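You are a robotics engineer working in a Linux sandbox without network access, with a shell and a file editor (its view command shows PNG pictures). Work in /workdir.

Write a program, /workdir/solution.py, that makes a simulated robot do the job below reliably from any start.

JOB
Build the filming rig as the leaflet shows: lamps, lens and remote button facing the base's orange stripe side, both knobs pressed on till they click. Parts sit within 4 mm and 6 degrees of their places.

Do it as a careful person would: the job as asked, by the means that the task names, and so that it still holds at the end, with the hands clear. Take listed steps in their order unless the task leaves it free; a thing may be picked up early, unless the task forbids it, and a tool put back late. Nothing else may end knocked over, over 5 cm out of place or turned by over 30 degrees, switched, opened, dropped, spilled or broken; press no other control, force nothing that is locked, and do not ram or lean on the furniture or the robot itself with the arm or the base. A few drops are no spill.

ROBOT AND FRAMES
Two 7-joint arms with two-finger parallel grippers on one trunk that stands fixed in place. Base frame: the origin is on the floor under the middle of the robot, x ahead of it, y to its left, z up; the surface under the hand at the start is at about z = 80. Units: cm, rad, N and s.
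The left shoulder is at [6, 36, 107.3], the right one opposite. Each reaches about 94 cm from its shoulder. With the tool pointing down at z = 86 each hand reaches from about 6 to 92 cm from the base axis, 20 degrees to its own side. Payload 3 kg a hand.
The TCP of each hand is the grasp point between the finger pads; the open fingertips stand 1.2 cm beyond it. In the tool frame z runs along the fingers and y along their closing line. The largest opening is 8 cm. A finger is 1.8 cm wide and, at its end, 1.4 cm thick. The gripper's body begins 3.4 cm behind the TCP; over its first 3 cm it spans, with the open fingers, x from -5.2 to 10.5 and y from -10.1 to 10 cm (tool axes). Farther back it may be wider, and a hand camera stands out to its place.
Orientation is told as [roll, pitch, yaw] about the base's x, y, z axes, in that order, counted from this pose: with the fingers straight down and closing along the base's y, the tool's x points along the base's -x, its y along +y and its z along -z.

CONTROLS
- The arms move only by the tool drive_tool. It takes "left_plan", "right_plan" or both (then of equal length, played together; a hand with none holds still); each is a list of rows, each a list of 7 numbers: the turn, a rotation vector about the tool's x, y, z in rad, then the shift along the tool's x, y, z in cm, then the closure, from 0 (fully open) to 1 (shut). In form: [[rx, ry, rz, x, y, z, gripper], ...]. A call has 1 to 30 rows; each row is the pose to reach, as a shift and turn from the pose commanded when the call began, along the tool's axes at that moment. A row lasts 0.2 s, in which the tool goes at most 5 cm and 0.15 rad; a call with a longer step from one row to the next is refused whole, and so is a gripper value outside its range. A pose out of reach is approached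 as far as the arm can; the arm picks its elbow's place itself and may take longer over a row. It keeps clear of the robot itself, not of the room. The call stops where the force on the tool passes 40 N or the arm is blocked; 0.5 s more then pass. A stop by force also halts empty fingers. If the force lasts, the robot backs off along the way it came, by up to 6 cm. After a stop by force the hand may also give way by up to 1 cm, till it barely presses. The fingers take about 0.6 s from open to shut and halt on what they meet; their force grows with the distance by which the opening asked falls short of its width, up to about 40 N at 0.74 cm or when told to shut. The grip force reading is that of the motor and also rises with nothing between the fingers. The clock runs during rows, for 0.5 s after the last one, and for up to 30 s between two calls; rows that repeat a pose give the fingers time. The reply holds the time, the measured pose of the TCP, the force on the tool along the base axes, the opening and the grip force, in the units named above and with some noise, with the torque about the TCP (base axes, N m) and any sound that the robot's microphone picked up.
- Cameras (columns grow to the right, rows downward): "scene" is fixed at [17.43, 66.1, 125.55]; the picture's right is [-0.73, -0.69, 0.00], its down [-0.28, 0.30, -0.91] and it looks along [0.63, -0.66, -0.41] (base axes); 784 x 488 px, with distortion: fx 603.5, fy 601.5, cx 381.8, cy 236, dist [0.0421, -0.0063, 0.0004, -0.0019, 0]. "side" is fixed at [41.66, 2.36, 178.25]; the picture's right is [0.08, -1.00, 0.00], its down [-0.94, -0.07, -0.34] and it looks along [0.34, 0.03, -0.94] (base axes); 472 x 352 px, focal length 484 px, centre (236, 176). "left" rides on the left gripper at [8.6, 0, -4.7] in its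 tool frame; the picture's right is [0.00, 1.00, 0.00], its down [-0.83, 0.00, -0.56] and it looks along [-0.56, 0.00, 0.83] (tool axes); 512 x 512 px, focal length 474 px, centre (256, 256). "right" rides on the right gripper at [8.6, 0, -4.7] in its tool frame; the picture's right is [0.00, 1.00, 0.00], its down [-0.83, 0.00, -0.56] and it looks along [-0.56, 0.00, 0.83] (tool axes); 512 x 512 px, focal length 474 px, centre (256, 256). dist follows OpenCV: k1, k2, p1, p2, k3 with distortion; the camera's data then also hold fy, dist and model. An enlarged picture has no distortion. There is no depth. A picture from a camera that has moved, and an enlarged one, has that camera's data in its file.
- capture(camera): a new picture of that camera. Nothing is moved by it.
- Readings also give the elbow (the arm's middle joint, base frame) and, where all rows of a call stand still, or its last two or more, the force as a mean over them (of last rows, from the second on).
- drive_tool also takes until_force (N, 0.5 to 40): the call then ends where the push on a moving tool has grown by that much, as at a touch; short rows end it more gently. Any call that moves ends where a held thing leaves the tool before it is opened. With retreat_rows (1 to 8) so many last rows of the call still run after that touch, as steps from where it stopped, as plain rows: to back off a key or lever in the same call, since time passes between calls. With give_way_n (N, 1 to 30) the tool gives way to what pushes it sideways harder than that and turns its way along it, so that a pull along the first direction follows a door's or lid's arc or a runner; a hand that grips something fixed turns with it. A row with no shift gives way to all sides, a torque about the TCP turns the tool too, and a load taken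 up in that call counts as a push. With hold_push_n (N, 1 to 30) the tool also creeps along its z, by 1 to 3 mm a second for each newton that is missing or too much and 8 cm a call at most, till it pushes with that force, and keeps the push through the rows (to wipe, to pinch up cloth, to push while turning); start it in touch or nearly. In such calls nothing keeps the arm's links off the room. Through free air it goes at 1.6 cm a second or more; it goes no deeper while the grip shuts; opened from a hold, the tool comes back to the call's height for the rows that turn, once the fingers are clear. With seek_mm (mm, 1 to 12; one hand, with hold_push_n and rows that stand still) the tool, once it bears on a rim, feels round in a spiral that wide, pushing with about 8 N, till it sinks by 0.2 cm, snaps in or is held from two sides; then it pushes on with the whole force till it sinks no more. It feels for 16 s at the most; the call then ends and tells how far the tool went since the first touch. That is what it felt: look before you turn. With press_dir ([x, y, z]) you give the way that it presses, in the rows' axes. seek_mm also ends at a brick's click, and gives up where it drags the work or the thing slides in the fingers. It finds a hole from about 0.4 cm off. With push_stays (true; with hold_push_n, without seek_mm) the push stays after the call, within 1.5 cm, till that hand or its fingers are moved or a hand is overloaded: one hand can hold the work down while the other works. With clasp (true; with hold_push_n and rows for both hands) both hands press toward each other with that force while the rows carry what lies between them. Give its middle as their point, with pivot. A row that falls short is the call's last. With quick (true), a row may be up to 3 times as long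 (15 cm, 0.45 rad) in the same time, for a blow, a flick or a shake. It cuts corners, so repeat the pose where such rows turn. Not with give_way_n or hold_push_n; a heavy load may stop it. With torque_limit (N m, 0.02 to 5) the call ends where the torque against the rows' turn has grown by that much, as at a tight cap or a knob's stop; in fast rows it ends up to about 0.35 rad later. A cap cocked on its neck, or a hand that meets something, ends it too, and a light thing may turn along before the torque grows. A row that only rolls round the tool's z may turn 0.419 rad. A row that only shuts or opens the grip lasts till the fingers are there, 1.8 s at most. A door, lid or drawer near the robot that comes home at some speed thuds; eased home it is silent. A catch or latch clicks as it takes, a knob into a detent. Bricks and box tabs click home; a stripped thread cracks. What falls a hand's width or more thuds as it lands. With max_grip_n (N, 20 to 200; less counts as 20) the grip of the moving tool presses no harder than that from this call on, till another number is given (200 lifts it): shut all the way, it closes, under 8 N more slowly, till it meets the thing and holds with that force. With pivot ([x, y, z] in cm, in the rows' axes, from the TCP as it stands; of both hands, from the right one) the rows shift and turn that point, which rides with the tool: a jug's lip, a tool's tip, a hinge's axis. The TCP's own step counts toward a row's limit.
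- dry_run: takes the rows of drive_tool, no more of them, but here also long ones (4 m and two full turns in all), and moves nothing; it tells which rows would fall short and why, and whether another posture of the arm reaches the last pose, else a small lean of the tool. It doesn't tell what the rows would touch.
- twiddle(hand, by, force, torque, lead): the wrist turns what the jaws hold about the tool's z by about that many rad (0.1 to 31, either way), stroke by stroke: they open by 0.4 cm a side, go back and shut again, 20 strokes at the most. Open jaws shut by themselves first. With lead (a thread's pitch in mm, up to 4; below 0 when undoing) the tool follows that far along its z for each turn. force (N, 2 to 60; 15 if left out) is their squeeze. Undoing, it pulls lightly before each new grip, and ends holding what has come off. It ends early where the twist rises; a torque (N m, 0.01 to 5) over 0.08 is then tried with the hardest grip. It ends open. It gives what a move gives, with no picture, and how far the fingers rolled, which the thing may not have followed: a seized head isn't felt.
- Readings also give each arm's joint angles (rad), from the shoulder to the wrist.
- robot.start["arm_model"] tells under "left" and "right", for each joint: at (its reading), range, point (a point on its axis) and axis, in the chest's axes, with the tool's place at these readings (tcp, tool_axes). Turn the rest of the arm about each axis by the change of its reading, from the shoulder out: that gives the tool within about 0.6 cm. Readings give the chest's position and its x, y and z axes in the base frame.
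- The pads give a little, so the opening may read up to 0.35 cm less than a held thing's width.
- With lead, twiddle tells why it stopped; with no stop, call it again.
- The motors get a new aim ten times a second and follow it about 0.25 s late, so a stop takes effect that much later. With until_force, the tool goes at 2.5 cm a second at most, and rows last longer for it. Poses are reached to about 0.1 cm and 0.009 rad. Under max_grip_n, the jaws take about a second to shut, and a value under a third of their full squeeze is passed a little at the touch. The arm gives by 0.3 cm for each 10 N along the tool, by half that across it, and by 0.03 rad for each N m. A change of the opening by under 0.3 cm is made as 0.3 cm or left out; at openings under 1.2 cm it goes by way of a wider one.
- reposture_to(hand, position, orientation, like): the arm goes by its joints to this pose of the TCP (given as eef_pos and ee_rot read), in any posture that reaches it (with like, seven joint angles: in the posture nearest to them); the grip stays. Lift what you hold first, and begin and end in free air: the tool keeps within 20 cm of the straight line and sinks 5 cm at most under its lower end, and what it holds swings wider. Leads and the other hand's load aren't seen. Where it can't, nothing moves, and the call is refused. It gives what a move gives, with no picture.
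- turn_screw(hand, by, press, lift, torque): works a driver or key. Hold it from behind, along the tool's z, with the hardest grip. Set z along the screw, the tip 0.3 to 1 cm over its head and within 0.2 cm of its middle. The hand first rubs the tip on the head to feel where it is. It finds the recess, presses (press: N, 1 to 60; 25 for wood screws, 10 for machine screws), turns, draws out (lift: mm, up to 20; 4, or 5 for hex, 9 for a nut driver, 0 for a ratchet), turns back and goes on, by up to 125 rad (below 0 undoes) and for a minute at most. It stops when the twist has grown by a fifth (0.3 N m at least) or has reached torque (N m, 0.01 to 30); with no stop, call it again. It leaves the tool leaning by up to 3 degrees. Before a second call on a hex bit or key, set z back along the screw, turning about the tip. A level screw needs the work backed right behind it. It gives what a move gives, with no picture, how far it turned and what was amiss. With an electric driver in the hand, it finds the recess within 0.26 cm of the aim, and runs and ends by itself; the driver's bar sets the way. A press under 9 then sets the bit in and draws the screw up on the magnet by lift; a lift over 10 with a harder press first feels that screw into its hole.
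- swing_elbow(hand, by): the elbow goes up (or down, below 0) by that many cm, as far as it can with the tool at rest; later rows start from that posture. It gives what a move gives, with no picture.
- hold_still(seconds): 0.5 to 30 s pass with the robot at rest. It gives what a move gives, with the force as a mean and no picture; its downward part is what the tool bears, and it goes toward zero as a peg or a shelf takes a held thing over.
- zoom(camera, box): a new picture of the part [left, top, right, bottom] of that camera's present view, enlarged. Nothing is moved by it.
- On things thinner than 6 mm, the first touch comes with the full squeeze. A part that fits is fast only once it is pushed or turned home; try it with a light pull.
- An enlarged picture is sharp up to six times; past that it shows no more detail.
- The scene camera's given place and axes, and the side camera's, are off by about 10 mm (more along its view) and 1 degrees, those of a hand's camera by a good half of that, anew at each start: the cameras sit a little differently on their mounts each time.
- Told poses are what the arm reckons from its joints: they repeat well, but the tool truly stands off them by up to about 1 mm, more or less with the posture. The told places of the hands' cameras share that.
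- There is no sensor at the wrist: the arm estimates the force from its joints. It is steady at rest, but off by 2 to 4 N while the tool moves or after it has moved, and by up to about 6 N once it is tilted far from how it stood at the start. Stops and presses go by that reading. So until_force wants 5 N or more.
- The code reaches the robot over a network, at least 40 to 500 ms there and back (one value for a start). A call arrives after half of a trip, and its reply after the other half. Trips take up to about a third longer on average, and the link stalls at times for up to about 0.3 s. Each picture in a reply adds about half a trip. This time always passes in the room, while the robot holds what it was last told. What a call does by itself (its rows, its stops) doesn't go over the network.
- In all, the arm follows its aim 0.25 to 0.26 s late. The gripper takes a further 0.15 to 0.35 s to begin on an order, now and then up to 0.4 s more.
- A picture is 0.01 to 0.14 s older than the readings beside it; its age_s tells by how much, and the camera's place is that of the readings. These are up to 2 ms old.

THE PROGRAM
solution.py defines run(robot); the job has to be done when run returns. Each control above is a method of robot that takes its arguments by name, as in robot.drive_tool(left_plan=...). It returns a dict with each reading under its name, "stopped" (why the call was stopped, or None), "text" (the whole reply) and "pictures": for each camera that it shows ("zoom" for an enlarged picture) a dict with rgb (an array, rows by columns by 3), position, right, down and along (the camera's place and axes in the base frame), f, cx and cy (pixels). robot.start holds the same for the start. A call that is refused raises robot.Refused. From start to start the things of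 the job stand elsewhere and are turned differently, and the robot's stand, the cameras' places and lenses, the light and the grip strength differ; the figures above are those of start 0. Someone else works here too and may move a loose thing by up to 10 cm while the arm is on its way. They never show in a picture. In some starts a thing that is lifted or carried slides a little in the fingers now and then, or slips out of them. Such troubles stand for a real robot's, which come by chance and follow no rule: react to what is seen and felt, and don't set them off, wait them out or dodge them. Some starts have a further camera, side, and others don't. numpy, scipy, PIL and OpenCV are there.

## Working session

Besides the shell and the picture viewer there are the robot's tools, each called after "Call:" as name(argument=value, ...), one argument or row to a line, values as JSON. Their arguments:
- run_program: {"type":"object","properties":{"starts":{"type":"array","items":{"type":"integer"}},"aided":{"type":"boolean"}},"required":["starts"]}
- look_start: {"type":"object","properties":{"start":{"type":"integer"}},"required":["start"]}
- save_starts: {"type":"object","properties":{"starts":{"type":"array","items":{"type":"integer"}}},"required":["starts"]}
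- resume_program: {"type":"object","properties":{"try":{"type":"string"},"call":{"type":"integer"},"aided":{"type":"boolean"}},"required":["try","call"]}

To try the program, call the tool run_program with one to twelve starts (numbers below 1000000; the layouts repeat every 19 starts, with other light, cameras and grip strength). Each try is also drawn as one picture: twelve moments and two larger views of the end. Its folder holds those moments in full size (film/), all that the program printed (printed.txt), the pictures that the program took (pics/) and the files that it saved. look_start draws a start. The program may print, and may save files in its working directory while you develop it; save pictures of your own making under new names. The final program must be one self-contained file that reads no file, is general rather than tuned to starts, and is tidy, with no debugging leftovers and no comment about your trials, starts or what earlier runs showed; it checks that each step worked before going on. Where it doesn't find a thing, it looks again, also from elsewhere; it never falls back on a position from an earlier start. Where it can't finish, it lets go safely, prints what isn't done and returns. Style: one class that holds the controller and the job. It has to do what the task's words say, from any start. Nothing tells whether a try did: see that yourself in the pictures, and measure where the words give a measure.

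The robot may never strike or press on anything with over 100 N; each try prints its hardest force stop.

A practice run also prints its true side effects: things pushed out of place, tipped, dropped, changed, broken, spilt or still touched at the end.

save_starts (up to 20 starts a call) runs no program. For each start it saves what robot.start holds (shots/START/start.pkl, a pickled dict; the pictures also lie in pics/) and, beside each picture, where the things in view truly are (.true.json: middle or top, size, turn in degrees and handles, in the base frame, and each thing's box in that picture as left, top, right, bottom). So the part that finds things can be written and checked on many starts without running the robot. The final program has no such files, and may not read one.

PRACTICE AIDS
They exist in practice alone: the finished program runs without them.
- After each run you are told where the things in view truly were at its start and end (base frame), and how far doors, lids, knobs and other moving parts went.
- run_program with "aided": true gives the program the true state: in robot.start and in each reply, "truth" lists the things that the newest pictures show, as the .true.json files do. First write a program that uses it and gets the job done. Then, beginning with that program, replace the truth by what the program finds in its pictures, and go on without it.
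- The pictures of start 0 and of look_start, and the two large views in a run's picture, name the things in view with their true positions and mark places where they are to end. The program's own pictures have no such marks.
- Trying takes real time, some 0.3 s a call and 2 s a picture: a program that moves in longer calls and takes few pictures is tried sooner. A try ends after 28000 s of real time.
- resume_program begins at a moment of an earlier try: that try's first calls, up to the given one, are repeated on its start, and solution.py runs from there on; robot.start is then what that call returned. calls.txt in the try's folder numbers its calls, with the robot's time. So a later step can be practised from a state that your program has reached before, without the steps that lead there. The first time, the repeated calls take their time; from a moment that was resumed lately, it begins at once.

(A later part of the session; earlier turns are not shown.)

```bash
cd /workdir; cat src/d_plan.py
```

```text
# ---------------------------------------------------------------- the parts' handling and the leaflet's steps

def handling(turns, *grips, racked=False, either_end=False, squeeze=None):
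    """turns: in how many yaws the part is the same. A grip is (closing axis, width, offsets across, heights)."""
    return Record(turns=turns, grips=grips, racked=racked, either_end=either_end, squeeze=squeeze)


ROUND = 12
FILTER = handling(2, (X, 0.3, (0, 0.8, -0.8), (7.9, 7.5)), (Y, 2.4, (0, 0.3, -0.3, 1.13, -1.13), (7.2, 7.5, 6.8)),
                  racked=True)
PARTS = {
    'battery': handling(2, (Y, 3.8, (0.35, -0.35, 0.7, -0.7), (4.3, 4.6)), (X, 1.6, (0,), (4.2,))),
    'knob': handling(ROUND, (Y, 1.8, (0, 0.62, -0.62), (1.45, 1.7, 0.9))),
    'windshield': handling(ROUND, (Y, 3.4, (0,), (3.3,)), squeeze=0.52),
    'blue filter': FILTER,
    'orange filter': FILTER,
    'lamp': handling(1, (Y, 5.6, (0,), (5,)), (X, 2.6, (0, 1.2, -1.2), (5, 5.8))),
    'cradle': handling(2, (Y, 6.2, (0,), (3, 3.4, 3.8)), (X, 3.6, (0, 1.5, -1.5), (3, 3.4, 3.8))),
    'camera': handling(1, (Y, 5.38, (0, 0.3, -0.3), (3.4,)), (X, 2.78, (-1.55,), (3.7,))),
    'long post': handling(4, (Y, 1.58, (0, 0.7, -0.7), (9.3,)), racked=True, either_end=True),
    'short post': handling(4, (Y, 1.58, (0, 0.7, -0.7), (5.9, 6.6)), racked=True, either_end=True),
    'remote': handling(1, (Y, 3, (0, 0.88, -0.88), (4.2,)), racked=True),
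    'microphone': handling(ROUND, (Y, 1.8, (0, 0.62, -0.62), (5.9,)), racked=True),
}


def joint(name, kind, parent, seat, depth, rise=0, aside=0, clicks=False):
    """A part's seat is its origin in its parent's frame, and depth is how far it slides in.

    Where it has to pass down beside the parent, it does so from rise over its seat, and so far aside along x.
    """
    return Record(name=name, kind=kind, parent=parent, seat=shift(seat), depth=depth, rise=rise or depth + 1,
                  aside=aside, clicks=clicks)


STEPS = [
    joint('microphone', 'microphone', 'base', (-2.6, 5.6, 1.6), 2),
    joint('remote', 'remote', 'base', (-2.6, -5.6, 1.6), 1.6),
    joint('windshield', 'windshield', 'microphone', (0, 0, 4.5), 2.8),
    joint('right post', 'long post', 'base', (1.8, -11, 1.6), 2.4),
    joint('short post', 'short post', 'base', (1.8, 0, 1.6), 2.4),
    joint('left post', 'long post', 'base', (1.8, 11, 1.6), 2.4),
    joint('cradle', 'cradle', 'short post', (0, 0, 5.2), 1.8),
    joint('camera', 'camera', 'cradle', (0, 0, 2.27), 1.23),
    joint('right lamp', 'lamp', 'right post', (0, 0, 8.8), 2.2),
    joint('left lamp', 'lamp', 'left post', (0, 0, 8.8), 2.2),
    joint('right battery', 'battery', 'right lamp', (2.165, 0, 0.4), 2.4, rise=6.5, aside=0.5),
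    joint('left battery', 'battery', 'left lamp', (2.165, 0, 0.4), 2.4, rise=6.5, aside=0.5),
    joint('orange filter', 'orange filter', 'left lamp', (-1.53, 0, 0.38), 5.8),
    joint('blue filter', 'blue filter', 'right lamp', (-1.53, 0, 0.38), 5.8),
    joint('right knob', 'knob', 'right lamp', (0.1, 0, 6.2), 0.8, clicks=True),
    joint('left knob', 'knob', 'left lamp', (0.1, 0, 6.2), 0.8, clicks=True),
]


# ---------------------------------------------------------------- reach and clearance

DOWN = frame(np.diag([-1, 1, -1]))
SLACK = np.repeat([0.06, 0.005], 3)
LEANS = np.radians([0, 7, 15, 24, 34, 45, 56, 66, 78, 90, 112, 124, 135, 146, 180])
LEANS = np.r_[LEANS, -LEANS[1:-1]]


def surroundings(mat):
    """The table under the mat, the leaflet that leans behind it, and the wall."""
    return [Record(form=boxes(spans), pose=mat @ pose) for pose, spans in (
        (np.eye(4), (80, 120, (-9, -0.5))), (shift(17 * X) @ turn(0.4 * Y), ((0, 9), 28, (0, 32))),
        (shift(27 * X), ((0, 9), 120, (0, 90))))]


def clearance(poses, form, things, enough=2.5):
    """For each pose of a form, its least gap to the things, up to enough; not above 0 where they collide."""
    def near(offsets, spans):
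        return np.nonzero((np.abs(offsets) - spans).max(-1) < enough)

    gaps, rotations, mine = np.full(len(poses), enough), poses[:, :3, :3], form.solids
    centres, spans = apply(poses, mine[:, :3]), mine[:, 3:] @ np.abs(rotations).transpose(0, 2, 1)
    for thing in things:
        theirs, their_axes = thing.form.solids, thing.pose[:3, :3]
        which, box = near(centres - apply(thing.pose, thing.form.middle), spans + np.abs(their_axes) @ thing.form.half)
        offsets = apply(inverse(thing.pose), centres[which, box])[:, None] - theirs[:, :3]
        own = rotations[which].transpose(0, 2, 1) @ their_axes
        pair, other = near(offsets, mine[box, None, 3:] @ np.abs(own) + theirs[:, 3:])
        own = own[pair]
        axes = np.concatenate([own, 0 * own + np.eye(3), *(unit(np.cross(own, axis)) for axis in (X, Y, Z))], 1)
        apart = (np.abs(axes @ offsets[pair, other, :, None]) - np.abs(axes) @ theirs[other, 3:, None]
                 - np.abs(axes @ own.transpose(0, 2, 1)) @ mine[box[pair], 3:, None])
        np.minimum.at(gaps, which[pair], apart.max((1, 2), initial=-9))
    return gaps


def spare_reach(hand, tools):
    """How much farther the arm could stretch at these poses of the tool."""
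    approach = tools[..., :3, 2]
    wrist = tools[..., :3, 3] - 20.7 * approach - hand.shoulder
    return 71.9 - np.hypot(dot(wrist, approach), norm(np.cross(wrist, approach)) - 8.8)


def within_reach(hand, tools, spare=0.8):
    """The poses, drawn toward the shoulder as far as is needed."""
    for _ in range(3):
        inward = unit((hand.shoulder - tools[..., :3, 3]) * [1, 1, 0])
        tools = shift(inward * np.maximum(spare - spare_reach(hand, tools), 0)[..., None]) @ tools
    return tools


def bearing(hand, tools):
    """The tool's lean from straight down (a rotation vector), its yaw, and how far that is from mid wrist range."""
    approach, outward = tools[..., :3, 2], tools[..., :3, 3] - 20.7 * tools[..., :3, 2] - hand.shoulder
    lean = tipping(-Z, approach)
    upright = turn(-lean) @ tools
    middle = np.arctan2(outward[..., 1], outward[..., 0]) - hand.side * np.pi / 4
    wound = (np.arctan2(-upright[..., 1, 0], -upright[..., 0, 0]) - middle + np.pi) % (2 * np.pi) - np.pi
    return lean, middle + wound, wound


def path(hand, stops, pace=4.6, spin=0.125):
    """Poses from the first stop through the others, pace and spin apart at most, keeping the wrist in its range."""
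    lean, yaw, _ = bearing(hand, np.array(stops))
    knots = np.c_[np.array(stops)[:, :3, 3], lean, yaw]
    legs = np.diff(knots, axis=0)
    turns = np.hypot(norm(legs[:, 3:6]), legs[:, 6]) + norm(legs[:, 3:6]) * np.minimum(np.abs(legs[:, 6]), 0.3)
    counts = np.ceil(np.maximum(norm(legs[:, :3]) / pace, turns / spin) + 1e-6).astype(int)
    rows = np.concatenate([np.linspace(a, b, n + 1)[1:] for a, b, n in zip(knots, knots[1:], counts)])
    return shift(rows[:, :3]) @ turn(rows[:, 3:6]) @ turn(np.outer(rows[:, 6], Z)) @ DOWN


def raised(pose, height):
    return shift(np.multiply.outer(height, Z)) @ pose


def levelled(part, spot):
    """The pose of a part that has come to rest over this spot, on the face that is lowest now."""
    upward = np.abs(part.pose[2, :3]).argmax()
    pose = turn(tipping(part.pose[:3, upward] * np.sign(part.pose[2, upward]), Z)) @ part.pose
    return shift(spot + part.form.half[upward] * Z - apply(pose, part.form.middle)) @ pose


def symmetries(kind):
    yaws = turn(np.outer(np.arange(PARTS[kind].turns) * 2 * np.pi / PARTS[kind].turns, Z))
    middle = SHAPES[kind].middle
    over = shift(middle) @ turn(np.pi * X) @ shift(-middle)
    return np.r_[yaws, over @ yaws] if PARTS[kind].either_end else yaws


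def nearest_alike(kind, pose, wanted):
    """The same part in the same place, its frame turned as near to wanted as its symmetry allows."""
    if PARTS[kind].turns == ROUND:
        across = inverse(pose) @ wanted
        return pose @ turn(Z * np.arctan2(across[1, 0] - across[0, 1], across[0, 0] + across[1, 1]))
    alike = pose @ symmetries(kind)
    return alike[norm(difference(alike, wanted)[:, 3:]).argmin()]


def way_to_hold(kind, axis, width, poses, costs):
    """Keeps those poses of the tool, in the part's frame, at which the pads bear on the part and nothing else does."""
    part = Record(form=SHAPES[kind], pose=np.eye(4))
    pads = apply(poses, np.array([[x, 0, z] for x in (-0.5, 0, 0.5) for z in (-0.3, 0.2, 0.7, 1.1)]))
    bearing_on = (inside(part, pads + (width / 2 - 0.1) * axis) & inside(part, pads - (width / 2 - 0.1) * axis)).sum(1)
    fits = (clearance(poses, hand_form(width + 0.4, width + 1), [part]) > 0.1) & (bearing_on > 1)
    return Record(width=width, poses=poses[fits], costs=(costs + 2 / (bearing_on + 0.1))[fits])


def grasps(kind):
    """The usual ways to hold a part: for each grip its width, and the tool's poses on the part with their costs."""
    for rank, (axis, width, offsets, heights) in enumerate(PARTS[kind].grips):
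        poses, costs = [], []
        for offset, height, lean, closing in itertools.product(offsets, heights, LEANS, (axis, -axis)):
            level = height if abs(lean) < 1.6 else 2 * SHAPES[kind].middle[2] - height
            poses.append(shift(offset * np.cross(axis, Z) + level * Z) @ turn(lean * axis)
                         @ frame(np.c_[np.cross(Z, closing), closing, -Z]))
            costs.append(0.4 * rank + 0.6 * abs(offset) + 0.6 * abs(height - heights[0]))
        yield way_to_hold(kind, axis, width, np.array(poses), costs)


def odd_grasps(kind):
    """Ways to hold a part anywhere and from any side, for when it lies where the usual ones fail."""
    form, turns = SHAPES[kind], PARTS[kind].turns
    ends = [turn(roll * Z) @ shift(-back * Z) for roll in (0, np.pi) for back in (0, 0.6 if turns == ROUND else 0.9)]
    for (middle, half), k in itertools.product(form.solids[:2].reshape(-1, 2, 3), range(turns > 2, 3)):
        across, axis, approach = np.roll(np.eye(3), 1 - k, 0)
        reach = np.maximum(half - 0.4, 0) * (1 - axis) * (Z if turns == ROUND else 1)
        points = middle + list(itertools.product(*(np.linspace(-r, r, 1 + 2 * int(r / 2 + 0.9)) for r in reach)))
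        spins = turn(np.outer(np.arange(24) * np.pi / 12, axis)) @ frame(np.c_[across, axis, approach])
        poses = (shift(points)[:, None, None] @ spins[:, None] @ ends).reshape(-1, 4, 4)
        if half.min() > 0.1 and half[k] < 3.3:
            yield way_to_hold(kind, axis, 2 * half[k], poses, 2 + 0.3 * norm(poses[:, :3, 3] - form.middle))


def efforts(hands, places, way, wanted, obstacles, rise, lean_cost):
    """The cost, by hand, place and grasp, of holding a part there and of lifting it by rise; infinite if it can't.

    wanted tells, by hand and grasp, which are worth the reckoning.
    """
    chosen = wanted.any(0)
    tools = (places[:, None] @ way.poses[chosen]).reshape(-1, 4, 4)
    costs = np.zeros((len(hands), len(tools)))
    for cost, hand, worth in zip(costs, hands, np.tile(wanted[:, chosen], len(places))):
        spare = np.minimum(spare_reach(hand, tools), spare_reach(hand, raised(tools, rise)))
        lean, _, wound = bearing(hand, tools)
        cost += (lean_cost * dot(lean, lean) + 0.7 * np.exp(np.minimum(1 - spare, 5)) + (wound / 2.3) ** 8
                 + 0.1 * np.abs(wound - hand.side * np.pi / 4) + 2 * sum(close(tools, p, 1.5) for p in hand.failures))
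        cost[(spare < 0.4) | (norm(lean) > 1.65) | (np.abs(wound) > 2.7) | ~worth] = np.inf
    gaps, form = np.where(np.isfinite(costs).any(0), 1.5, -1), hand_form(way.width, way.width + 1.2)
    for swept in (tools, tools @ shift(-2 * Z), tools @ shift(-4.5 * Z), raised(tools, rise)):
        able = gaps > -0.15
        gaps[able] = np.minimum(gaps[able], clearance(swept[able], form, obstacles, 1.5))
    totals = np.full((len(hands), len(places), len(chosen)), np.inf)
    costs += np.where(gaps > -0.15, 0.2 / np.maximum(gaps, 0.1) + 50 * np.maximum(0.11 - gaps, 0), np.inf)
    totals[..., chosen] = costs.reshape(len(hands), len(places), -1)
    return totals
```

```bash
cd /workdir; sed -n 1,400p src/e_job.py
```

```text
# ---------------------------------------------------------------- the robot and the job

class RigBuilder:
    """Drives the arms, keeps the map of where things are, and works through the steps.

    Whatever goes amiss raises RuntimeError; build then looks at how things stand and plans on from there.
    """

    def __init__(self, robot):
        self.robot, self.reading = robot, robot.start
        self.hands = [self.new_hand('left', 1), self.new_hand('right', -1)]
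        self.working = self.hands[1]
        self.things, self.rig, self.racks, self.room = [], {}, [], []
        self.backdrops, self.mirages = [], []
        self.floor, self.mat, self.clicks = 80.5, None, 0

    # ------------------------------------------------------------ arms

    def new_hand(self, name, side):
        hand = Record(name=name, side=side, opening=8, load=None, grip=None, span=0, failures=[])
        hand.aim = self.tool(hand)
        hand.mount = hand.eye = inverse(hand.aim) @ self.camera_pose(self.robot.start['pictures'][name])
        chest = frame(np.transpose(self.reading['chest axes']), self.reading['chest position'])
        hand.shoulder = apply(chest, np.array(self.reading['arm_model'][name]['point'][0]))
        hand.home = shift([40, side * 45, 114]) @ DOWN
        return hand

    @staticmethod
    def camera_pose(data):
        axes = Rotation.from_matrix(np.c_[data['right'], data['down'], data['along']])
        return frame(axes.as_matrix(), data['position'])

    def tool(self, hand):
        rotation = Rotation.from_euler('xyz', self.reading[f'{hand.name}_ee_rot']).as_matrix()
        return frame(rotation, self.reading[f'{hand.name}_eef_pos']) @ DOWN

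    def width(self, hand):
        return self.reading[f'{hand.name}_grip_width']

    def rows(self, hand, poses):
        steps = difference(inverse(hand.aim) @ poses, np.eye(4))
        for before, turned in zip(steps[:, 3:], steps[1:, 3:]):
            if norm(turned - before) > np.pi:
                turned -= 2 * np.pi * unit(turned)
        closure = np.full(len(steps), 1 - np.clip(hand.opening / 8, 0, 1))
        return {f'{hand.name}_plan': np.c_[steps[:, 3:], steps[:, :3], closure].tolist()}

    def drive(self, hand, poses, **options):
        """Sends the tool through the poses, one a row. False if it was stopped on the way."""
        arrived = True
        while len(poses) and arrived:
            count = np.argmax(np.r_[norm(difference(poses[:30], hand.aim)[:, 3:]), 9] > 2.2)
            self.reading = self.robot.drive_tool(**self.rows(hand, poses[:count]), **options)
            self.clicks += bool(re.search('heard:.*(snap|click)', self.reading['text']))
            arrived = not self.reading['stopped'] and 'out of reach' not in self.reading['text']
            hand.aim, poses = poses[count - 1] if arrived else self.tool(hand), poses[count:]
            if hand.load:
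                self.mind_load(hand)
        return arrived

    def mind_load(self, hand):
        part = hand.load
        part.pose = self.tool(hand) @ hand.grip
        if self.width(hand) < 0.6 * hand.span - 0.05 or 'left the tool' in (self.reading['stopped'] or ''):
            hand.load, part.lost = None, True
            raise RuntimeError(f'the {part.kind} slipped out of the fingers')

    def glide(self, hand, *stops, pace=4.6, settle=0):
        if not self.drive(hand, path(hand, [hand.aim, *stops, *stops[-1:] * settle], pace)):
            raise RuntimeError(f'the {hand.name} hand was stopped on its way')

    def feel(self, hand, goal, force, pace=0.3, settle=0):
        """Moves straight to goal until the tool meets that force. False if it did."""
        return self.drive(hand, path(hand, [hand.aim, goal, *[goal] * settle], pace), until_force=force)

    def jaws(self, hand, opening):
        hand.opening = min(opening, 8)
        self.drive(hand, hand.aim[None])

    def known(self, *but):
        return [thing for thing in self.things if not thing.lost and all(thing is not other for other in but)]

    def gaps(self, hand, tools):
        obstacles, width = self.known(hand.load) + self.room, self.width(hand)
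        if not hand.load:
            return clearance(tools, hand_form(*sorted([width, hand.opening])), obstacles)
        return np.minimum(clearance(tools, hand_form(width, width), obstacles),
                          clearance(tools @ hand.grip, hand.load.form, obstacles))

    def switch_to(self, hand):
        """Takes the other hand out of this one's way."""
        if self.working is not hand:
            self.park(self.working)
            self.working = hand
        if abs(self.reading[f'{hand.name}_joint angles'][2]) > 1.5 and not hand.load:
            self.park(hand)

    def park(self, hand):
        """Takes the hand home, and the arm back to its first posture if its upper arm has wound itself round."""
        joints = f'{hand.name}_joint angles'
        if not self.drive(hand, path(hand, [hand.aim, *self.route(hand, hand.home)])):
            self.drive(hand, path(hand, [hand.aim, raised(hand.aim, max(112 - hand.aim[2, 3], 0))]))
        if abs(self.reading[joints][2]) > 0.4 or not close(hand.aim, hand.home, 1):
            self.reading = self.robot.reposture_to(hand=hand.name, position=hand.home[:3, 3].tolist(),
                                                   orientation=[0, 0, 0], like=self.robot.start[joints])
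            hand.aim = self.tool(hand)

    def way_out(self, hand, tool):
        """The stops, if any, that lead from this pose to one from which the way up is clear."""
        besides = within_reach(hand, shift(5 * np.array([0 * X, -X, X, Y, -Y])) @ tool, 0)
        gaps = [self.gaps(hand, path(hand, [tool, beside, raised(beside, 15)], 1)).min() for beside in besides]
        return besides[[np.argmax(gaps)] * int(gaps[0] < min(max(gaps), 0) - 0.3)]

    def route(self, hand, goal):
        """The stops of the lowest way to goal that is clear, or else of the clearest."""
        ends, routes = np.array([hand.aim, within_reach(hand, goal)]), []
        at_ends = np.minimum(self.gaps(hand, ends) - 0.15, 2)
        leaving, coming = (self.way_out(hand, end) for end in ends)
        free = np.array([[ends[0], *leaving][-1], [*coming, ends[1]][0]])
        for lift in (None, 0, 2, 4, 7, 10, 14, 18):
            over = [] if lift is None else within_reach(hand, raised(free, free[:, 2, 3].max() + lift - free[:, 2, 3]))
            stops = [*leaving, *over, *coming, ends[1]]
            poses = path(hand, [ends[0], *stops], 1, 0.06)
            wanted = (at_ends + 0.15 * norm(poses[:, None, :3, 3] - ends[:, :3, 3])).min(1)
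            routes.append(((self.gaps(hand, poses) - np.minimum(wanted, 2)).min(), stops))
            if routes[-1][0] > 0:
                break
        return max(routes, key=lambda route: route[0])[1]

    def travel(self, hand, goal):
        self.switch_to(hand)
        self.glide(hand, *self.route(hand, goal), settle=2)

    def can_follow(self, hand, stops):
        self.switch_to(hand)
        poses = path(hand, [hand.aim, *stops], 60, 0.8)
        return 'every row is in reach' in self.robot.dry_run(**self.rows(hand, poses))['text']

    # ------------------------------------------------------------ looking

    def look(self, hand):
        data = self.robot.zoom(camera=hand.name, box=[0, 0, 512, 512])['pictures']['zoom']
        picture = picture_from(data)
        picture.hand, picture.opening = hand, self.width(hand)
        picture.tool = self.camera_pose(data) @ inverse(hand.mount)
        hand.aim = nudge(picture.tool, np.clip(difference(hand.aim, picture.tool) / 2, -SLACK, SLACK))
        return self.located(picture)

    @staticmethod
    def located(picture):
        """Gives the picture its camera's place, and marks what the fingers hide."""
        fingers = boxes(*finger_boxes(picture.opening, picture.opening + 0.1))
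        picture.camera, picture.fingers = picture.tool @ picture.hand.eye, [Record(form=fingers, pose=picture.tool)]
        picture.free = picture.framed & ~silhouette(picture, picture.tool, fingers.solids)
        return picture

    def view(self, hand, point, yaw, pitch, distance, opening=8):
        """A picture of point from this far, with the tool turned by yaw and pitch (degrees)."""
        tool = turn(np.radians(yaw) * Z) @ turn(np.radians(pitch) * Y) @ DOWN
        camera = tool @ hand.eye
        return self.look_from(hand, shift(point - distance * camera[:3, 2] - camera[:3, 3]) @ tool, opening)

    def look_from(self, hand, tool, opening):
        """A picture from this pose of the tool, or from as near to it as the arm gets."""
        self.switch_to(hand)
        hand.opening = opening
        stops = self.route(hand, tool)
        self.drive(hand, path(hand, [hand.aim, *stops, *stops[-1:] * 2]))
        return self.look(hand)

    def look_across(self, hand):
        """A picture of the part that this hand holds, taken from the side by the other hand."""
        other = self.working = self.hands[hand is self.hands[0]]
        try:
            picture = self.view(other, apply(hand.load.pose, hand.load.form.middle), -40 * other.side, -32, 40)
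        finally:
            self.working = hand
            self.park(other)
        picture.fingers.append(Record(form=hand_form(hand.span, hand.span), pose=self.tool(hand)))
        return picture

    def add(self, kind, pose, cov, lost=False):
        self.things.append(Record(kind=kind, form=SHAPES[kind], pose=pose, cov=cov, lost=lost, strayed=False,
                                  step=None))
        return self.things[-1]

    def survey(self):
        """Finds the base, calibrates both hand cameras on it, and finds all else."""
        pictures, base = [], None
        for hand in self.hands:
            side = hand.side
            pictures += [self.view(hand, np.array([54, side * y - 3, self.floor]), 0, 8, 48) for y in (33, 6)]
            if not base:
                place = self.find_base(hand, pictures)
                base = self.rig['base'] = self.add('base', place.pose, place.cov)
            for point, yaw, pitch, distance, opening in (((0, 0, 0), 40, -5, 36, 4.5), ((0, 0, 0), -55, 5, 36, 4.5),
                                                         ((-1, 25, 3), -65, 0, 40, 8), ((-1, 27, 3), 35, 0, 40, 8)):
                point = apply(base.pose, np.multiply(point, [1, side, 1]))
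                pictures.append(self.view(hand, point, side * yaw, pitch, distance, opening))
        self.calibrate(base, pictures)
        pictures = [self.located(picture) for picture in pictures]
        self.find_mat(base, pictures)
        wide = [picture for picture in pictures if picture.opening > 6]
        for kind in ('narrow rack', 'wide rack'):
            places = search(wide, SHAPES[kind], self.floor, self.things, UPRIGHT, self.in_front)
            self.racks += [self.add(kind, place.pose, place.cov) for place in places[:1] if place.quality > 0.4]
        for step in STEPS:
            self.add(step.kind, base.pose, base.cov, lost=True)
        for kind, part in PARTS.items():
            if part.racked:
                self.pick_out(kind, wide, 0.38, self.in_rack, [(0.4, UPRIGHT)])
            self.pick_out(kind, wide, 0.38, self.in_front, [(0, FLAT if kind in ('battery', 'knob') else UPRIGHT)])
        self.backdrops = [backdrop(picture, self.known(base, *self.racks)) for picture in pictures]

    def find_base(self, hand, pictures):
        for y in (-10, 15, -30, 35, None):
            places = search(pictures, SHAPES['base'], self.floor, [], UPRIGHT)
            if places and places[0].quality > 0.42:
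                return places[0]
            if y is not None:
                pictures = [self.view(hand, np.array([72, y, self.floor]), 0, 0, 50)]
        raise RuntimeError('the base is not to be seen')

    def calibrate(self, base, pictures):
        """Fits the cameras' mounts and the base's pose to how the base and the fingers appear in the pictures."""
        flat = shift([*base.pose[:2, 3], self.floor]) @ turn(Z * np.arctan2(base.pose[1, 0], base.pose[0, 0]))
        spread = np.array([1, 1, 1, 0.01, 0.01, 0.01] * 2 + [9, 9, 0.5, 0.002, 0.002, 1])
        change = np.zeros(18)

        def strain(change):
            eyes = {hand.name: nudge(hand.mount, part) for hand, part in zip(self.hands, np.split(change, 3))}
            misses = [whiten @ difference(picture.tool @ eyes[picture.hand.name] @ relative,
                                          nudge(flat, change[12:]) if is_base else picture.tool)
                      for picture, is_base, relative, whiten in sightings]
            return np.concatenate([change / spread, *misses])

        for base_doubt, finger_doubt in ((0.9, None), (0.25, 0.35), (0.15, 0.1)):
            sightings = []
            for picture in pictures:
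                picture.camera, picture.free, picture.fingers = picture.tool @ picture.hand.eye, picture.framed, []
                beliefs = [(base.form, base.pose, doubt(base_doubt, 0.015), doubt(0.05, 0.0015))]
                if finger_doubt and picture.opening < 6:
                    beliefs.append((fingertips(picture.opening), picture.tool, doubt(finger_doubt, 0.01),
                                    doubt(0.01, 0.01)))
                for form, pose, cov, noise in beliefs:
                    found = observe(picture, form, Record(pose=pose, cov=cov))
                    if found and found.quality > 0.5 and found.share > 0.4:
                        sightings.append((picture, form is base.form, inverse(picture.camera) @ found.pose,
                                          inverse(np.linalg.cholesky(found.cov + noise))))
            change = least_squares(strain, change, x_scale=spread, loss='soft_l1', f_scale=2).x
            for hand, part in zip(self.hands, np.split(change, 3)):
                hand.eye = nudge(hand.mount, part)
            base.pose, base.cov = nudge(flat, change[12:]), doubt(0.04, 0.002)
        if any(sum(entry[0].hand is hand for entry in sightings) < 3 for hand in self.hands):
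            raise RuntimeError('the hand cameras could not be calibrated')
        self.floor = base.pose[2, 3]

    def find_mat(self, base, pictures):
        mat = self.mat = Record(form=SHAPES['mat'], pose=base.pose, cov=doubt((1.5, 1.5, 0.01), (0.001, 0.001, 0.02)))
        for picture in pictures:
            found = fit(picture, mat.form, mat.pose, mat, [base], (1.5, 0.8, 0.4, 0.2))
            if found:
                mat.pose, mat.cov = found.pose, found.cov + doubt((0.3, 0.3, 0.001), 0.0005)
        self.room = [mat, *surroundings(mat.pose)]

    def in_front(self, points):
        return (apply(inverse(self.mat.pose), points)[..., 0] < 21) & (points[..., 0] > 25)

    def in_rack(self, points):
        lowered = points * [1, 1, 0] + (self.floor + 1) * Z
        return np.any([inside(rack, lowered) for rack in self.racks] + [points[..., 0] < 0], 0)

    def support(self, point):
        """The height of the mat or the table under a point."""
        return self.floor if inside(self.mat, point * [1, 1, 0] + (self.floor - 0.25) * Z) else self.floor - 0.5

    def pick_out(self, kind, pictures, least, allowed, lies=ANY_LIE):
        """Gives the lost parts of a kind the best places that the pictures bear out, if of the least quality.

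        allowed tells where to search; a lie tells how high over the mat, and in which rests.
        """
        missing = [thing for thing in self.things if thing.kind == kind and thing.lost]
        places = [place for height, rests in lies if missing
                  for place in search(pictures, SHAPES[kind], self.floor + height, self.known(), rests, allowed)]
        for place in sorted(places, key=lambda place: -place.evidence * (1 if abs(place.pose[2, 2]) > 0.9 else 0.6)):
            place.kind = kind
            self.settle(place)
            if missing and self.could_rest(place) and self.accept(missing[0], place, least):
                missing.pop(0)

    def accept(self, part, place, least):
        """Takes a lost part to be at this place if that is of the least quality, or of more where it failed before."""
        middle = apply(place.pose, part.form.middle)
        disproved = sum(kind == part.kind and norm(middle - spot) < 1.5 for kind, spot in self.mirages)
        if place.quality > least + 0.15 * disproved:
            part.pose, part.cov, part.lost = place.pose, place.cov, False
        return not part.lost

    def could_rest(self, part):
        """Does a part, so placed, lie on the mat or the table or lean on something, and pass through nothing?"""
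        middle, solid = apply(part.pose, part.form.middle), self.known(*self.racks * PARTS[part.kind].racked)
        low = middle[2] - self.support(middle) < part.form.half[np.abs(part.pose[2, :3]).argmax()] + 0.8
        return clearance(part.pose[None], part.form, solid + self.room[2:]) > -0.7 and (
            low or clearance(part.pose[None], part.form, self.known() + self.room) < 0.4)

    def settle(self, part):
        """Where a loose part lies about flat on the mat or the table, or stands in a rack, takes it to be exactly so."""
        if PARTS[part.kind].turns == ROUND and norm(part.pose[:2, 2]) > 0.1:
            part.pose = part.pose @ turn(Z * np.arctan2(part.pose[2, 1], part.pose[2, 0]))
        upward, middle = np.abs(part.pose[2, :3]).argmax(), apply(part.pose, part.form.middle)
        racked = PARTS[part.kind].racked and upward == 2 and self.in_rack(middle)
        miss = np.r_[self.support(middle) + 0.4 * racked + part.form.half[upward] - middle[2],
                     np.cross(part.pose[:3, upward], Z)[:2] * np.sign(part.pose[2, upward])]
        slopes = np.array([np.r_[Z, np.cross(middle - part.pose[:3, 3], Z)], np.r_[0 * X, X], np.r_[0 * X, Y]])
        spread = slopes @ part.cov @ slopes.T + np.diag([0.04, *[0.05 if racked else 0.004] * 2]) ** 2
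        if abs(miss[0]) < 0.3 + 2 * spread[0, 0] ** 0.5 and norm(miss[1:]) < 0.04 + 3 * norm(np.diag(spread)[1:] ** 0.5):
            gain = part.cov @ slopes.T @ inverse(spread)
            part.pose, part.cov = nudge(part.pose, gain @ miss), part.cov - gain @ slopes @ part.cov

    def track(self, picture, thing, *doubts):
        """Brings the poses of a thing and of what it bears up to date, looking wider by each doubt in turn.

        A part that has strayed may also be the other way round. False if it isn't there, None if too little shows.
        """
        def near(pose, cov):
            return observe(picture, thing.form, Record(pose=pose, cov=cov), self.known(thing))

        best = near(thing.pose, doubts[0])
        if not best or best.share < 0.15:
            return None
        for cov in doubts[1:]:
            best = better(best, near(thing.pose, cov)) if best.quality < 0.86 else best
        for pose in best.pose @ turned(thing.form, np.pi) if thing.strayed and best.quality < 0.86 else ():
            best = better(best, near(pose, doubt(0.15, 0.04)))
        if best.quality > 0.38:
            self.carry_along(thing, best.pose @ inverse(thing.pose))
            thing.cov = best.cov
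        return bool(best.quality > 0.38)

    def carry_along(self, thing, motion):
        thing.pose = motion @ thing.pose
        for part in self.things:
            if part.step and self.rig.get(part.step.parent) is thing:
                self.carry_along(part, motion)

    def track_rig(self, picture, parent):
        """Tracks the base, and then the part of the rig that is to bear another."""
        base = self.rig['base']
        seen = self.track(picture, base, doubt(0.08, 0.002), doubt((0.8, 0.8, 0.08), (0.002, 0.002, 0.06)))
        if parent is base:
            return seen
        return self.track(picture, parent, parent.cov + doubt(0.05, 0.012), doubt(0.2, 0.025))

    def track_load(self, picture, hand):
        """Measures how the part sits in the fingers, where it may have slid or swung about their closing line.

        The hand's own camera can't tell how a thin filter has swung, so the other hand looks at that first.
        """
        part, axes, pose = hand.load, np.kron(np.eye(2), picture.tool[:3, :3]), picture.tool @ hand.grip
        doubts = [axes @ doubt((slide, 0.04, slide), (0.015, swing, 0.015), hand.grip[:3, 3]) @ axes.T
                  for slide, swing in ((0.12, 0.03), (0.6, 0.2), (0.6, 0.7))]
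        if PARTS[part.kind] is FILTER:
            across, part.pose = self.look_across(hand), pose
            if self.track(across, part, *(cov + doubt(0.12, 0) for cov in doubts)):
                pose, doubts = pose if close(pose, part.pose, 0.45) else part.pose, [part.cov + doubt(0.1, 0.005)]
        if PARTS[part.kind].squeeze:
            unsquash = np.diag([1, hand.span / (picture.opening + 0.08), 1, 1])
            picture = Record(**{**vars(picture), 'camera': picture.tool @ unsquash @ hand.eye})
        part.pose = pose
        seen = self.track(picture, part, *doubts)
        hand.grip = inverse(picture.tool) @ part.pose
        return seen

    def disprove(self, part):
        part.lost = True
        self.mirages.append((part.kind, apply(part.pose, part.form.middle)))

    def views_of(self, point, distance):
        hand = self.hands[int(point[1] < 0)]
        return [self.view(hand, point, hand.side * yaw, 0, distance) for yaw in (-40, 30)]

    def views_of_rig(self):
        points = apply(self.rig['base'].pose, np.array([[0, 5, 8], [0, -5, 8]]))
        return [self.view(self.working, point, yaw, 0, 36) for point, yaw in zip(points, (-50, 50))]

    def view_changes(self, old):
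        return changes(self.look_from(old.hand, old.tool, old.opening), old, self.floor)

    def scan(self, last):
        """Yields a few pictures at a time, the likeliest first, with the least quality that a find in them needs.

        The first show only what has changed since the survey; the later ones show all that is on the table.
        """
        olds = sorted(self.backdrops, key=lambda old: norm(project(old, last[None])[0][0] - old.lens[:2, 2]))
        spots = [self.mat.pose[:3, 3] + [x, y, 0] for x in (0, -22) for y in (0, 28, -28)]
        for least in (0.45, 0.33):
            for k in range(0, len(olds), 3):
                yield [self.view_changes(old) for old in sorted(olds[k:k + 3], key=lambda old: old.hand.side)], least
            for spot in sorted([last, *spots], key=lambda spot: norm(spot - last)):
                yield self.views_of(spot, 40), least + 0.07
```

```bash
cd /workdir; sed -n 400,810p src/e_job.py
```

```text
                yield self.views_of(spot, 40), least + 0.07

    def find_again(self, part):
        """Looks for a lost part in the rig's seats and then all over the table, and looks closer at what turns up."""
        last, part.strayed = np.r_[apply(part.pose, part.form.middle)[:2], self.floor], True
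        if self.find_in_seat(part, self.views_of_rig()):
            return
        for pictures, least in self.scan(last):
            self.pick_out(part.kind, pictures, least, self.in_front)
            if not part.lost:
                lead, part.lost = apply(part.pose, part.form.middle), True
                closer = self.views_of(lead, 34)
                self.pick_out(part.kind, closer + pictures, least - 0.03, lambda points: norm(points - lead) < 4)
                if not part.lost:
                    return self.check_around(part, closer)
        raise LookupError(f'the {part.kind} is not to be found')

    def find_in_seat(self, part, pictures):
        """Looks whether a lost part sits in or on a free seat that it would fit."""
        pictures, places = [unexplained(picture, self.known()) for picture in pictures], []
        for step in self.open_steps():
            if step.kind.split()[-1] == part.kind.split()[-1] and step.parent in self.rig:
                seat, out = self.rig[step.parent].pose @ step.seat, RANDOM.uniform(0, 1, 3000)
                play = out[:, None] * RANDOM.standard_normal((len(out), 6)) * [0.5, 0.5, 0, 0.1, 0.1, 0.15]
                poses = home_in(pictures, part.form, nudge(raised(seat, out * step.depth), play), stride(part.form), 16)
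                places.append(best_of(pictures, part.form, [seat, *poses[:2]], self.known(), np.pi))
        return any(self.accept(part, place, 0.55) for place in sorted(places, key=lambda place: -place.evidence))

    def check_around(self, part, pictures):
        """Looks whether the loose parts near one that fell or was moved are still where they were."""
        for other in self.known(part):
            if other.kind in PARTS and not other.step and norm(other.pose[:3, 3] - part.pose[:3, 3]) < 12:
                seen = [self.track(picture, other, other.cov + doubt(0.1, 0.02), doubt(0.5, 0.1)) for picture in pictures]
                other.lost = seen == [False, False]

    def is_seated(self, part, step):
        seat = self.rig[step.parent].pose @ step.seat
        miss = difference(nearest_alike(part.kind, part.pose, seat), seat)
        return norm(miss[:3]) < 0.55 and norm(miss[3:]) < 0.14

    def inspect(self):
        """Looks at the rig from two sides, and strikes off the steps whose parts are not in their seats."""
        base, pictures = self.rig['base'], self.views_of_rig()
        if not any([self.track_rig(picture, base) for picture in pictures]):
            self.carry_along(base, self.find_base(self.working, pictures).pose @ inverse(base.pose))
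        sightings = {step.name: [self.track(picture, self.rig[step.name], doubt(0.1, 0.025), doubt((0.3, 0.3, 1), 0.08))
                                 for picture in pictures] for step in STEPS
                     if step.name in self.rig and not step.clicks and not (step.parent == 'base' and self.bears(step))}
        for name, seen in reversed(sightings.items()):
            part = self.rig[name]
            if not self.bears(part.step):
                part.lost = False in seen and not any(seen)
                if part.lost or not self.is_seated(part, part.step):
                    part.step = None
                    del self.rig[name]
                elif all(seen):
                    part.strayed = False

    def bears(self, step):
        return any(other.parent == step.name and other.name in self.rig for other in STEPS)

    # ------------------------------------------------------------ planning

    def free_spots(self, part):
        """Spots on the mat and the table, in front of the base, with room for the part."""
        spots = apply(self.mat.pose, np.array([[x, y, 0] for y in (0, 11, -11, 22, -22) for x in (-9.5, -20)]))
        room = boxes((*[norm(part.form.half[:2])] * 2, (0, 9)))
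        spots = spots[np.argsort(clearance(shift(spots), room, self.known(part)) < 1, kind='stable')[:4]]
        return [np.r_[spot[:2], self.support(spot)] for spot in spots]

    def stations(self, part, step):
        """Where a part can be put down to be taken anew: each a joint or None, the part's poses there, and a cost.

        A round part that lies on its side may be put down aslant, to tip onto its foot by itself.
        """
        form, turns = part.form, PARTS[part.kind].turns
        upright = (part.pose @ symmetries(part.kind))[:, 2, 2].max()
        rests = RESTS[[0, 3, 5] + [1] * (turns < 3) + [2, 4] * (turns < 2)]
        aslant = turn([0.45 * np.arctan(form.half[0] / form.half[2]) * Y])[:int(turns == ROUND and upright < 0.5)]
        for rest in (*rests[rests[:, 2, 2] > upright - 0.8], *aslant):
            halves = np.abs(rest[:3, :3]) @ form.half
            yaws = turn(np.outer(np.arange(0, 6.28 / turns if abs(rest[2, 2]) > 0.999 else 6.28, np.pi / 4), Z))
            spots = shift(np.array(self.free_spots(part)) + halves[2] * Z)
            poses = (spots[:, None] @ yaws @ rest @ shift(-form.middle)).reshape(-1, 4, 4)
            if halves[2] < 8 * halves[:2].min():
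                free = clearance(poses, form, self.known(part)) > 0.5
                yield None, poses[free], 1 + 0.05 * (halves[2] / halves.min()) ** 2
        for other in STEPS:
            if PARTS[other.kind] is PARTS[step.kind] and other.kind != step.kind and other.name not in self.rig:
                yield other, (self.rig[other.parent].pose @ other.seat)[None], 2

    def rise(self, part):
        """How far a part has to be lifted to be clear of its rack or seat."""
        heights = np.arange(2.5, 7.1, 0.5)
        return heights[np.argmax(clearance(raised(part.pose, heights), part.form, self.known(part)) > 0.3)]

    def options(self, part, step, ways):
        """The moves that bring a part toward its seat, directly or by way of a station, with their total costs."""
        alike, usual, obstacles = symmetries(part.kind), list(grasps(part.kind)), self.known(part) + self.room
        yaws, seat, holder = alike[:PARTS[part.kind].turns], self.rig[step.parent].pose @ step.seat, self.working

        def effort(poses, copies, way, wanted, rise, lean_cost):
            places, wanted = (poses[:, None] @ copies).reshape(-1, 4, 4), np.broadcast_to(wanted, (2, len(way.poses)))
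            costs = efforts(self.hands, places, way, wanted, obstacles, rise, lean_cost)
            return costs.reshape(2, len(poses), len(copies), len(way.poses))

        def putting(joint, poses, way, wanted):
            if not joint:
                return effort(poses, yaws, way, wanted, 2.5, 2)
            unsighted = np.maximum(way.poses[:, 2, :3] @ holder.eye[:3, 2] + 0.4, 0)
            return effort(poses, yaws, way, wanted, joint.rise, 5) + 15 * unsighted

        def moves(joint, poses, onward):
            for way, take in takes:
                put = putting(joint, poses, way, np.isfinite(take).any(1)) + np.reshape(onward, (-1, 1, 1))
                totals = take.min(1) + put.min((1, 2))
                for h, g in np.argwhere(np.isfinite(totals)):
                    spot, yaw = divmod(put[h, ..., g].argmin(), len(yaws))
                    yield Record(hand=self.hands[h], part=part, joint=joint, width=way.width, grasp=way.poses[g],
                                 alike=alike[take[h, :, g].argmin()], place=poses[spot] @ yaws[yaw], cost=totals[h, g])

        if holder.load is part:
            takes = [(Record(width=holder.span, poses=inverse(holder.grip)[None]),
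                      np.array([[[0 if hand is holder else np.inf]] for hand in self.hands]))]
        else:
            takes = [(way, effort(part.pose[None], alike, way, True, self.rise(part), 2)[:, 0] + way.costs)
                     for way in ways if len(way.poses)]
        takes = [(way, take) for way, take in takes if np.isfinite(take).any()]
        found = list(moves(step, seat[None], 0))
        if takes and min((move.cost for move in found), default=9) > 3:
            fits = [putting(step, seat[None], way, True).min((1, 2)) + way.costs for way in usual]
            for joint, poses, cost in self.stations(part, step):
                if len(poses):
                    onward = [(effort(poses, alike, way, np.isfinite(fit), 2.5, 2) + fit[:, None, None]).min((0, 2, 3))
                              for way, fit in zip(usual, fits)]
                    found += moves(joint, poses, cost + np.minimum(np.min(onward, 0), 25 - 5 * poses[:, 2, 2]))
        return found

    def moves_for(self, parts, step):
        """The moves for these parts, cheapest first; odd grasps are tried where the usual ones serve badly."""
        moves = []
        for ways in (grasps, odd_grasps):
            if all(move.cost > 10 for move in moves):
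                moves += [move for part in parts for move in self.options(part, step, ways(part.kind))]
        return sorted(moves, key=lambda move: move.cost)

    def plan(self, step):
        """The cheapest move toward this step that the arm can follow."""
        load = self.working.load
        parts = [load] if load else [thing for thing in self.known() if thing.kind == step.kind and not thing.step]
        for move in self.moves_for(parts, step)[:30]:
            hand, take, put = move.hand, move.part.pose @ move.alike @ move.grasp, move.place @ move.grasp
            over = [within_reach(hand, raised(tool, max(108 - tool[2, 3], 0))) for tool in (take, put)]
            if self.can_follow(hand, [over[0], take, over[0], over[1], put]):
                return move
        if load:
            self.set_down(self.working)
        elif not self.drag(parts[0]):
            self.disprove(parts[0])
        raise RuntimeError(f'no grasp brings the {step.kind} to its place')

    def drags(self, part):
        """Ways to draw a part along under the shut fingertips, as hand, tool and shift; the most freeing come first."""
        skin, middle, obstacles = part.form.skin, apply(part.pose, part.form.middle), self.known(part) + self.room
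        tops = apply(part.pose, RANDOM.choice(skin[skin[:, 3:6] @ part.pose[2, :3] > 0.5, :3], 6000))
        leans, yaws = RANDOM.normal(0, 0.45, tops.shape) * (X + Y), np.outer(RANDOM.uniform(0, 6.28, len(tops)), Z)
        way = Record(width=0, poses=shift(tops + 0.7 * Z) @ turn(leans) @ turn(yaws) @ DOWN @ shift(-1.15 * Z))
        apart = np.tile(clearance(way.poses, hand_form(0, 0), [part]) > 0, (2, 1))
        first = efforts(self.hands, UPRIGHT, way, apart, obstacles, 2.5, 2) + 0.5 * norm(tops - middle)
        chosen = first.min(0)[0].argsort()[:200]
        way.poses, first, lengths, found = way.poses[chosen], first[..., chosen], np.arange(2, 13, 2), []
        for heading in turn(np.outer(np.arange(12) * np.pi / 6, Z)):
            pulls = shift(np.outer(lengths, heading[:3, 0]))
            costs = np.maximum(first, efforts(self.hands, pulls, way, np.isfinite(first[:, 0]), obstacles, 2.5, 2))
            costs[:, clearance(pulls @ raised(part.pose, 0.1), part.form, obstacles) < -0.3] = np.inf
            room = (clearance(shift(middle) @ pulls, boxes((0.1, 0.1, (4, 25))), obstacles, 11.0)
                    + 3 * clearance(pulls @ part.pose, part.form, self.known(part)) + 2 * np.minimum(lengths, 8))
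            for hand, cost in zip(self.hands, np.maximum.accumulate(costs, 1)):
                gain = room + np.minimum(spare_reach(hand, shift(middle) @ pulls @ DOWN), 6)
                found += zip(cost.min(1) - 0.5 * gain, [hand] * len(pulls), way.poses[cost.argmin(1)], pulls)
        return [rest for cost, *rest in sorted(found, key=lambda drag: drag[0])[:20] if cost < np.inf]

    # ------------------------------------------------------------ handling

    def clasp(self, hand, part, width):
        """Shuts the fingers. False if they don't meet the part's width."""
        squeeze = PARTS[part.kind].squeeze
        self.jaws(hand, width - squeeze if squeeze else 0)
        return max(width - 0.3 - (squeeze or 0), 0.1) < self.width(hand) < width + 0.25

    def take(self, move):
        """Looks closely at the part, grasps it and lifts it clear. False if it isn't where the move has it."""
        hand, part = move.hand, move.part
        part.pose = planned = part.pose @ move.alike
        hand.opening = min(move.width + 1.3, 8)
        self.travel(hand, part.pose @ move.grasp @ shift(-7 * Z))
        lever = -planned[:3, :3] @ part.form.middle
        seen = self.track(self.look(hand), part, part.cov + doubt(0.15, 0.04, lever),
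                          part.cov + doubt((1, 1, 0.2), (0.05, 0.05, 0.3), lever))
        if seen is False:
            self.disprove(part)
            return False
        self.settle(part)
        part.pose = nearest_alike(part.kind, part.pose, planned)
        goal, rise = part.pose @ move.grasp, self.rise(part)
        if not close(goal, planned @ move.grasp, 1):
            return False
        self.glide(hand, within_reach(hand, goal @ shift(-2.5 * Z), 0.3), pace=2.5)
        if not self.feel(hand, goal, 10, 0.5) and norm(difference(hand.aim, goal)[:3]) > 0.4:
            raise RuntimeError(f'the fingers do not get round the {part.kind}')
        if not self.clasp(hand, part, move.width):
            self.let_go(hand, move.width)
            raise RuntimeError(f'the fingers missed the {part.kind}')
        hand.load, hand.grip, hand.span = part, inverse(move.grasp), move.width
        upward = part.pose[:3, 2] if part.pose[2, 2] > 0.99 else Z
        self.glide(hand, shift(rise * upward) @ hand.aim, pace=1.3)
        return True

    def drag(self, part):
        """Draws a part that no grasp reaches into the open, where it has to be found anew. False if there is no way."""
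        for hand, tool, pull in self.drags(part):
            if self.can_follow(hand, [within_reach(hand, raised(tool, 20)), tool, pull @ tool]):
                hand.opening = 0
                self.travel(hand, raised(tool, 3))
                part.pose, part.lost = pull @ part.pose, True
                self.feel(hand, raised(tool, -1.5), 6)
                self.drive(hand, path(hand, [*[hand.aim] * 5, pull @ hand.aim], 0.5), hold_push_n=8,
                           press_dir=(-hand.aim[2, :3]).tolist())
                hand.aim = self.tool(hand)
                self.glide(hand, raised(hand.aim, 2.5), pace=1.3)
                return True
        return False

    def let_go(self, hand, width):
        hand.load, hand.opening = None, min(width + 1.2, 8)
        self.drive(hand, path(hand, [hand.aim, self.tool(hand)]))
        self.glide(hand, *within_reach(hand, hand.aim @ shift([-3 * Z, -7 * Z]), 0.3), pace=2.3, settle=2)

    def stand(self, hand, place):
        """Puts the part that the hand holds down on the mat or the table."""
        part, tool = hand.load, place @ inverse(hand.grip)
        self.travel(hand, raised(tool, 3))
        if self.track_load(self.look(hand), hand):
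            exact = place @ inverse(hand.grip)
            tool = exact if close(exact, tool, 5) and self.gaps(hand, raised(exact, [0.5])) > 0 else tool
            self.feel(hand, raised(tool, 2), 10, 1)
        self.feel(hand, raised(tool, -0.6), 6)
        self.let_go(hand, hand.span)
        middle = apply(part.pose, part.form.middle)
        part.pose, part.cov = levelled(part, np.r_[middle[:2], self.support(middle)]), doubt(0.15, 0.03)
        part.lost = self.track(self.look(hand), part, part.cov, doubt(0.6, 0.2)) is False
        self.settle(part)

    def set_down(self, hand):
        self.stand(hand, levelled(hand.load, self.free_spots(hand.load)[0]))

    def insert(self, hand, joint, place):
        """Slides the part that the hand holds into its seat, feeling for the mouth where it meets the rim.

        Where it meets nothing at all it has passed by, and is tried nearer to the middle of what is to bear it.
        False if the part or its seat turns out to be placed so differently that the move needs planning anew.
        """
        part, parent = hand.load, self.rig[joint.parent]
        seat = inverse(parent.pose) @ place

        def tool_over(gap):
            return parent.pose @ shift(joint.aside * X + (joint.depth + gap) * Z) @ seat @ inverse(hand.grip)

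        def offset():
            return (inverse(parent.pose @ seat) @ part.pose)[:3, 3]

        planned = tool_over(1)
        self.travel(hand, tool_over(4.5))
        for reach in (None, 3, 4, 6):
            picture = self.look(hand)
            seen = self.track_load(picture, hand), self.track_rig(picture, parent)
            if seen[0] is False or (seen[1] is False and not reach):
                self.set_down(hand)
                raise RuntimeError(f'the {part.kind} or the {joint.parent} is not where it was')
            if not close(tool_over(1), planned, 0.8):
                return False
            if reach:
                axis, mouth = parent.pose[:3, 2], apply(parent.pose @ seat, (joint.depth + 0.5) * Z)
                start = frame(hand.aim[:3, :3], mouth - picture.tool[:3, :3] @ hand.grip[:3, 3])
                rows = shift(-np.outer(np.arange(0, joint.depth + 1.8, 0.26), axis)) @ start
                passed_by = self.drive(hand, rows, until_force=8)
                if offset()[2] > 0.5:
                    self.drive(hand, np.array([hand.aim] * 2), hold_push_n=10, seek_mm=reach,
                               press_dir=(-axis @ hand.aim[:3, :3]).tolist())
                    pressed = shift(-0.5 * axis) @ self.tool(hand)
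                    self.track_load(self.look(hand), hand)
                    hand.aim = pressed
                if offset()[2] < np.clip(joint.depth - 0.8, 0.5, 2) and norm(offset()[:2]) < 0.8 and not passed_by:
                    return True
                self.glide(hand, shift((joint.depth + 1.5 - offset()[2]) * axis) @ hand.aim, pace=1)
                seat = shift(-0.5 * passed_by * unit(seat[:3, 3] * (X + Y))) @ seat
                planned = tool_over(1)
            if not self.feel(hand, tool_over(1), 10, 0.5, settle=2):
                break
        raise RuntimeError(f'the {part.kind} does not go into its seat')

    def press_knob(self, hand, axis, clicks):
        """Presses the knob that the hand holds till it clicks; failing that, presses on its top with the fingertips."""
        knob = hand.load
        if self.clicks == clicks:
            self.feel(hand, shift(-1.8 * axis) @ hand.aim, 28, 0.2)
        if self.clicks == clicks:
            self.let_go(hand, hand.span)
            self.jaws(hand, 0)
            top = frame(hand.aim[:3, :3], apply(knob.pose, 1.5 * Z) - 1.15 * hand.aim[:3, 2])
            self.glide(hand, shift(1.2 * axis) @ top, pace=2)
            self.feel(hand, shift(-2.5 * axis) @ top, 35, 0.2)
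            self.glide(hand, shift(1.2 * axis) @ top, pace=1)
        if self.clicks == clicks:
            raise RuntimeError('the knob does not click')

    def fit_part(self, move, step):
        """Seats the part that the hand holds, lets go of it, and looks whether it stays."""
        hand, part, joint, clicks = move.hand, move.part, move.joint, self.clicks
        parent = self.rig[joint.parent]
        if not self.insert(hand, joint, move.place):
            return
        if joint.clicks:
            self.press_knob(hand, parent.pose[:3, 2], clicks)
        part.pose, part.cov = parent.pose @ joint.seat, doubt(0.1, 0.03)
        if joint is step:
            part.step, self.rig[step.name] = step, part
        self.let_go(hand, move.width)
        picture = self.look(hand)
        self.track_rig(picture, self.rig['base'])
        seen = self.track(picture, part, part.cov, doubt((0.3, 0.3, 1), 0.08))
        if not joint.clicks and (seen is False or not self.is_seated(part, joint)):
            raise RuntimeError(f'the {part.kind} does not seem to be in its seat')
        if all(other.parent != joint.name for other in STEPS):
            part.pose = parent.pose @ joint.seat
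        for either in self.hands:
            either.failures.clear()
        if part.step and (part.strayed or PARTS[part.kind] is FILTER):
            self.inspect()

    def advance(self, step):
        """Makes one move toward this step, unless a part has to be found first."""
        for part in self.things:
            if part.lost:
                return self.find_again(part)
        move = self.plan(step)
        goal = move.part.pose @ move.alike @ move.grasp
        try:
            if move.hand.load or self.take(move):
                goal = move.place @ move.grasp
                if move.joint:
                    self.fit_part(move, step)
                else:
                    self.stand(move.hand, move.place)
        except RuntimeError:
            move.hand.failures += [goal] * (not move.part.lost)
            raise

    def recover(self):
        """Backs the hand away from whatever went amiss; with free fingers, looks whether the rig has suffered."""
        hand = self.working
        away = raised(hand.aim, 2) if hand.load else hand.aim @ shift(-4 * Z)
        self.feel(hand, within_reach(hand, away), 20, 0.5)
        if not hand.load:
            self.inspect()

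    def open_steps(self):
        return [step for step in STEPS if step.name not in self.rig]

    def build(self):
        self.survey()
        setbacks, shaken = 0, False
        for _ in range(140):
            try:
                if shaken:
                    self.recover()
                shaken = False
                if self.open_steps():
                    self.advance(self.open_steps()[0])
                if not self.open_steps():
                    self.inspect()
                    if not self.open_steps():
                        return
            except (RuntimeError, self.robot.Refused) as trouble:
                setbacks, shaken = setbacks + 1, True
                print(f'Setback: {trouble}.')
                if setbacks > 24:
                    break
        raise RuntimeError('too many setbacks')

    def withdraw(self):
        """Puts down what is still held, and takes the hand clear."""
        hand = self.working
        if hand.load:
            self.set_down(hand)
        self.park(hand)


def run(robot):
    builder = RigBuilder(robot)
    for task in (builder.build, builder.withdraw):
        try:
            task()
        except (RuntimeError, LookupError, robot.Refused) as trouble:
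            print(f'Stopped: {trouble}.')
    undone = ', '.join(step.name for step in builder.open_steps())
    print(f'Not done: {undone}.' if undone else 'The rig is built.')
```

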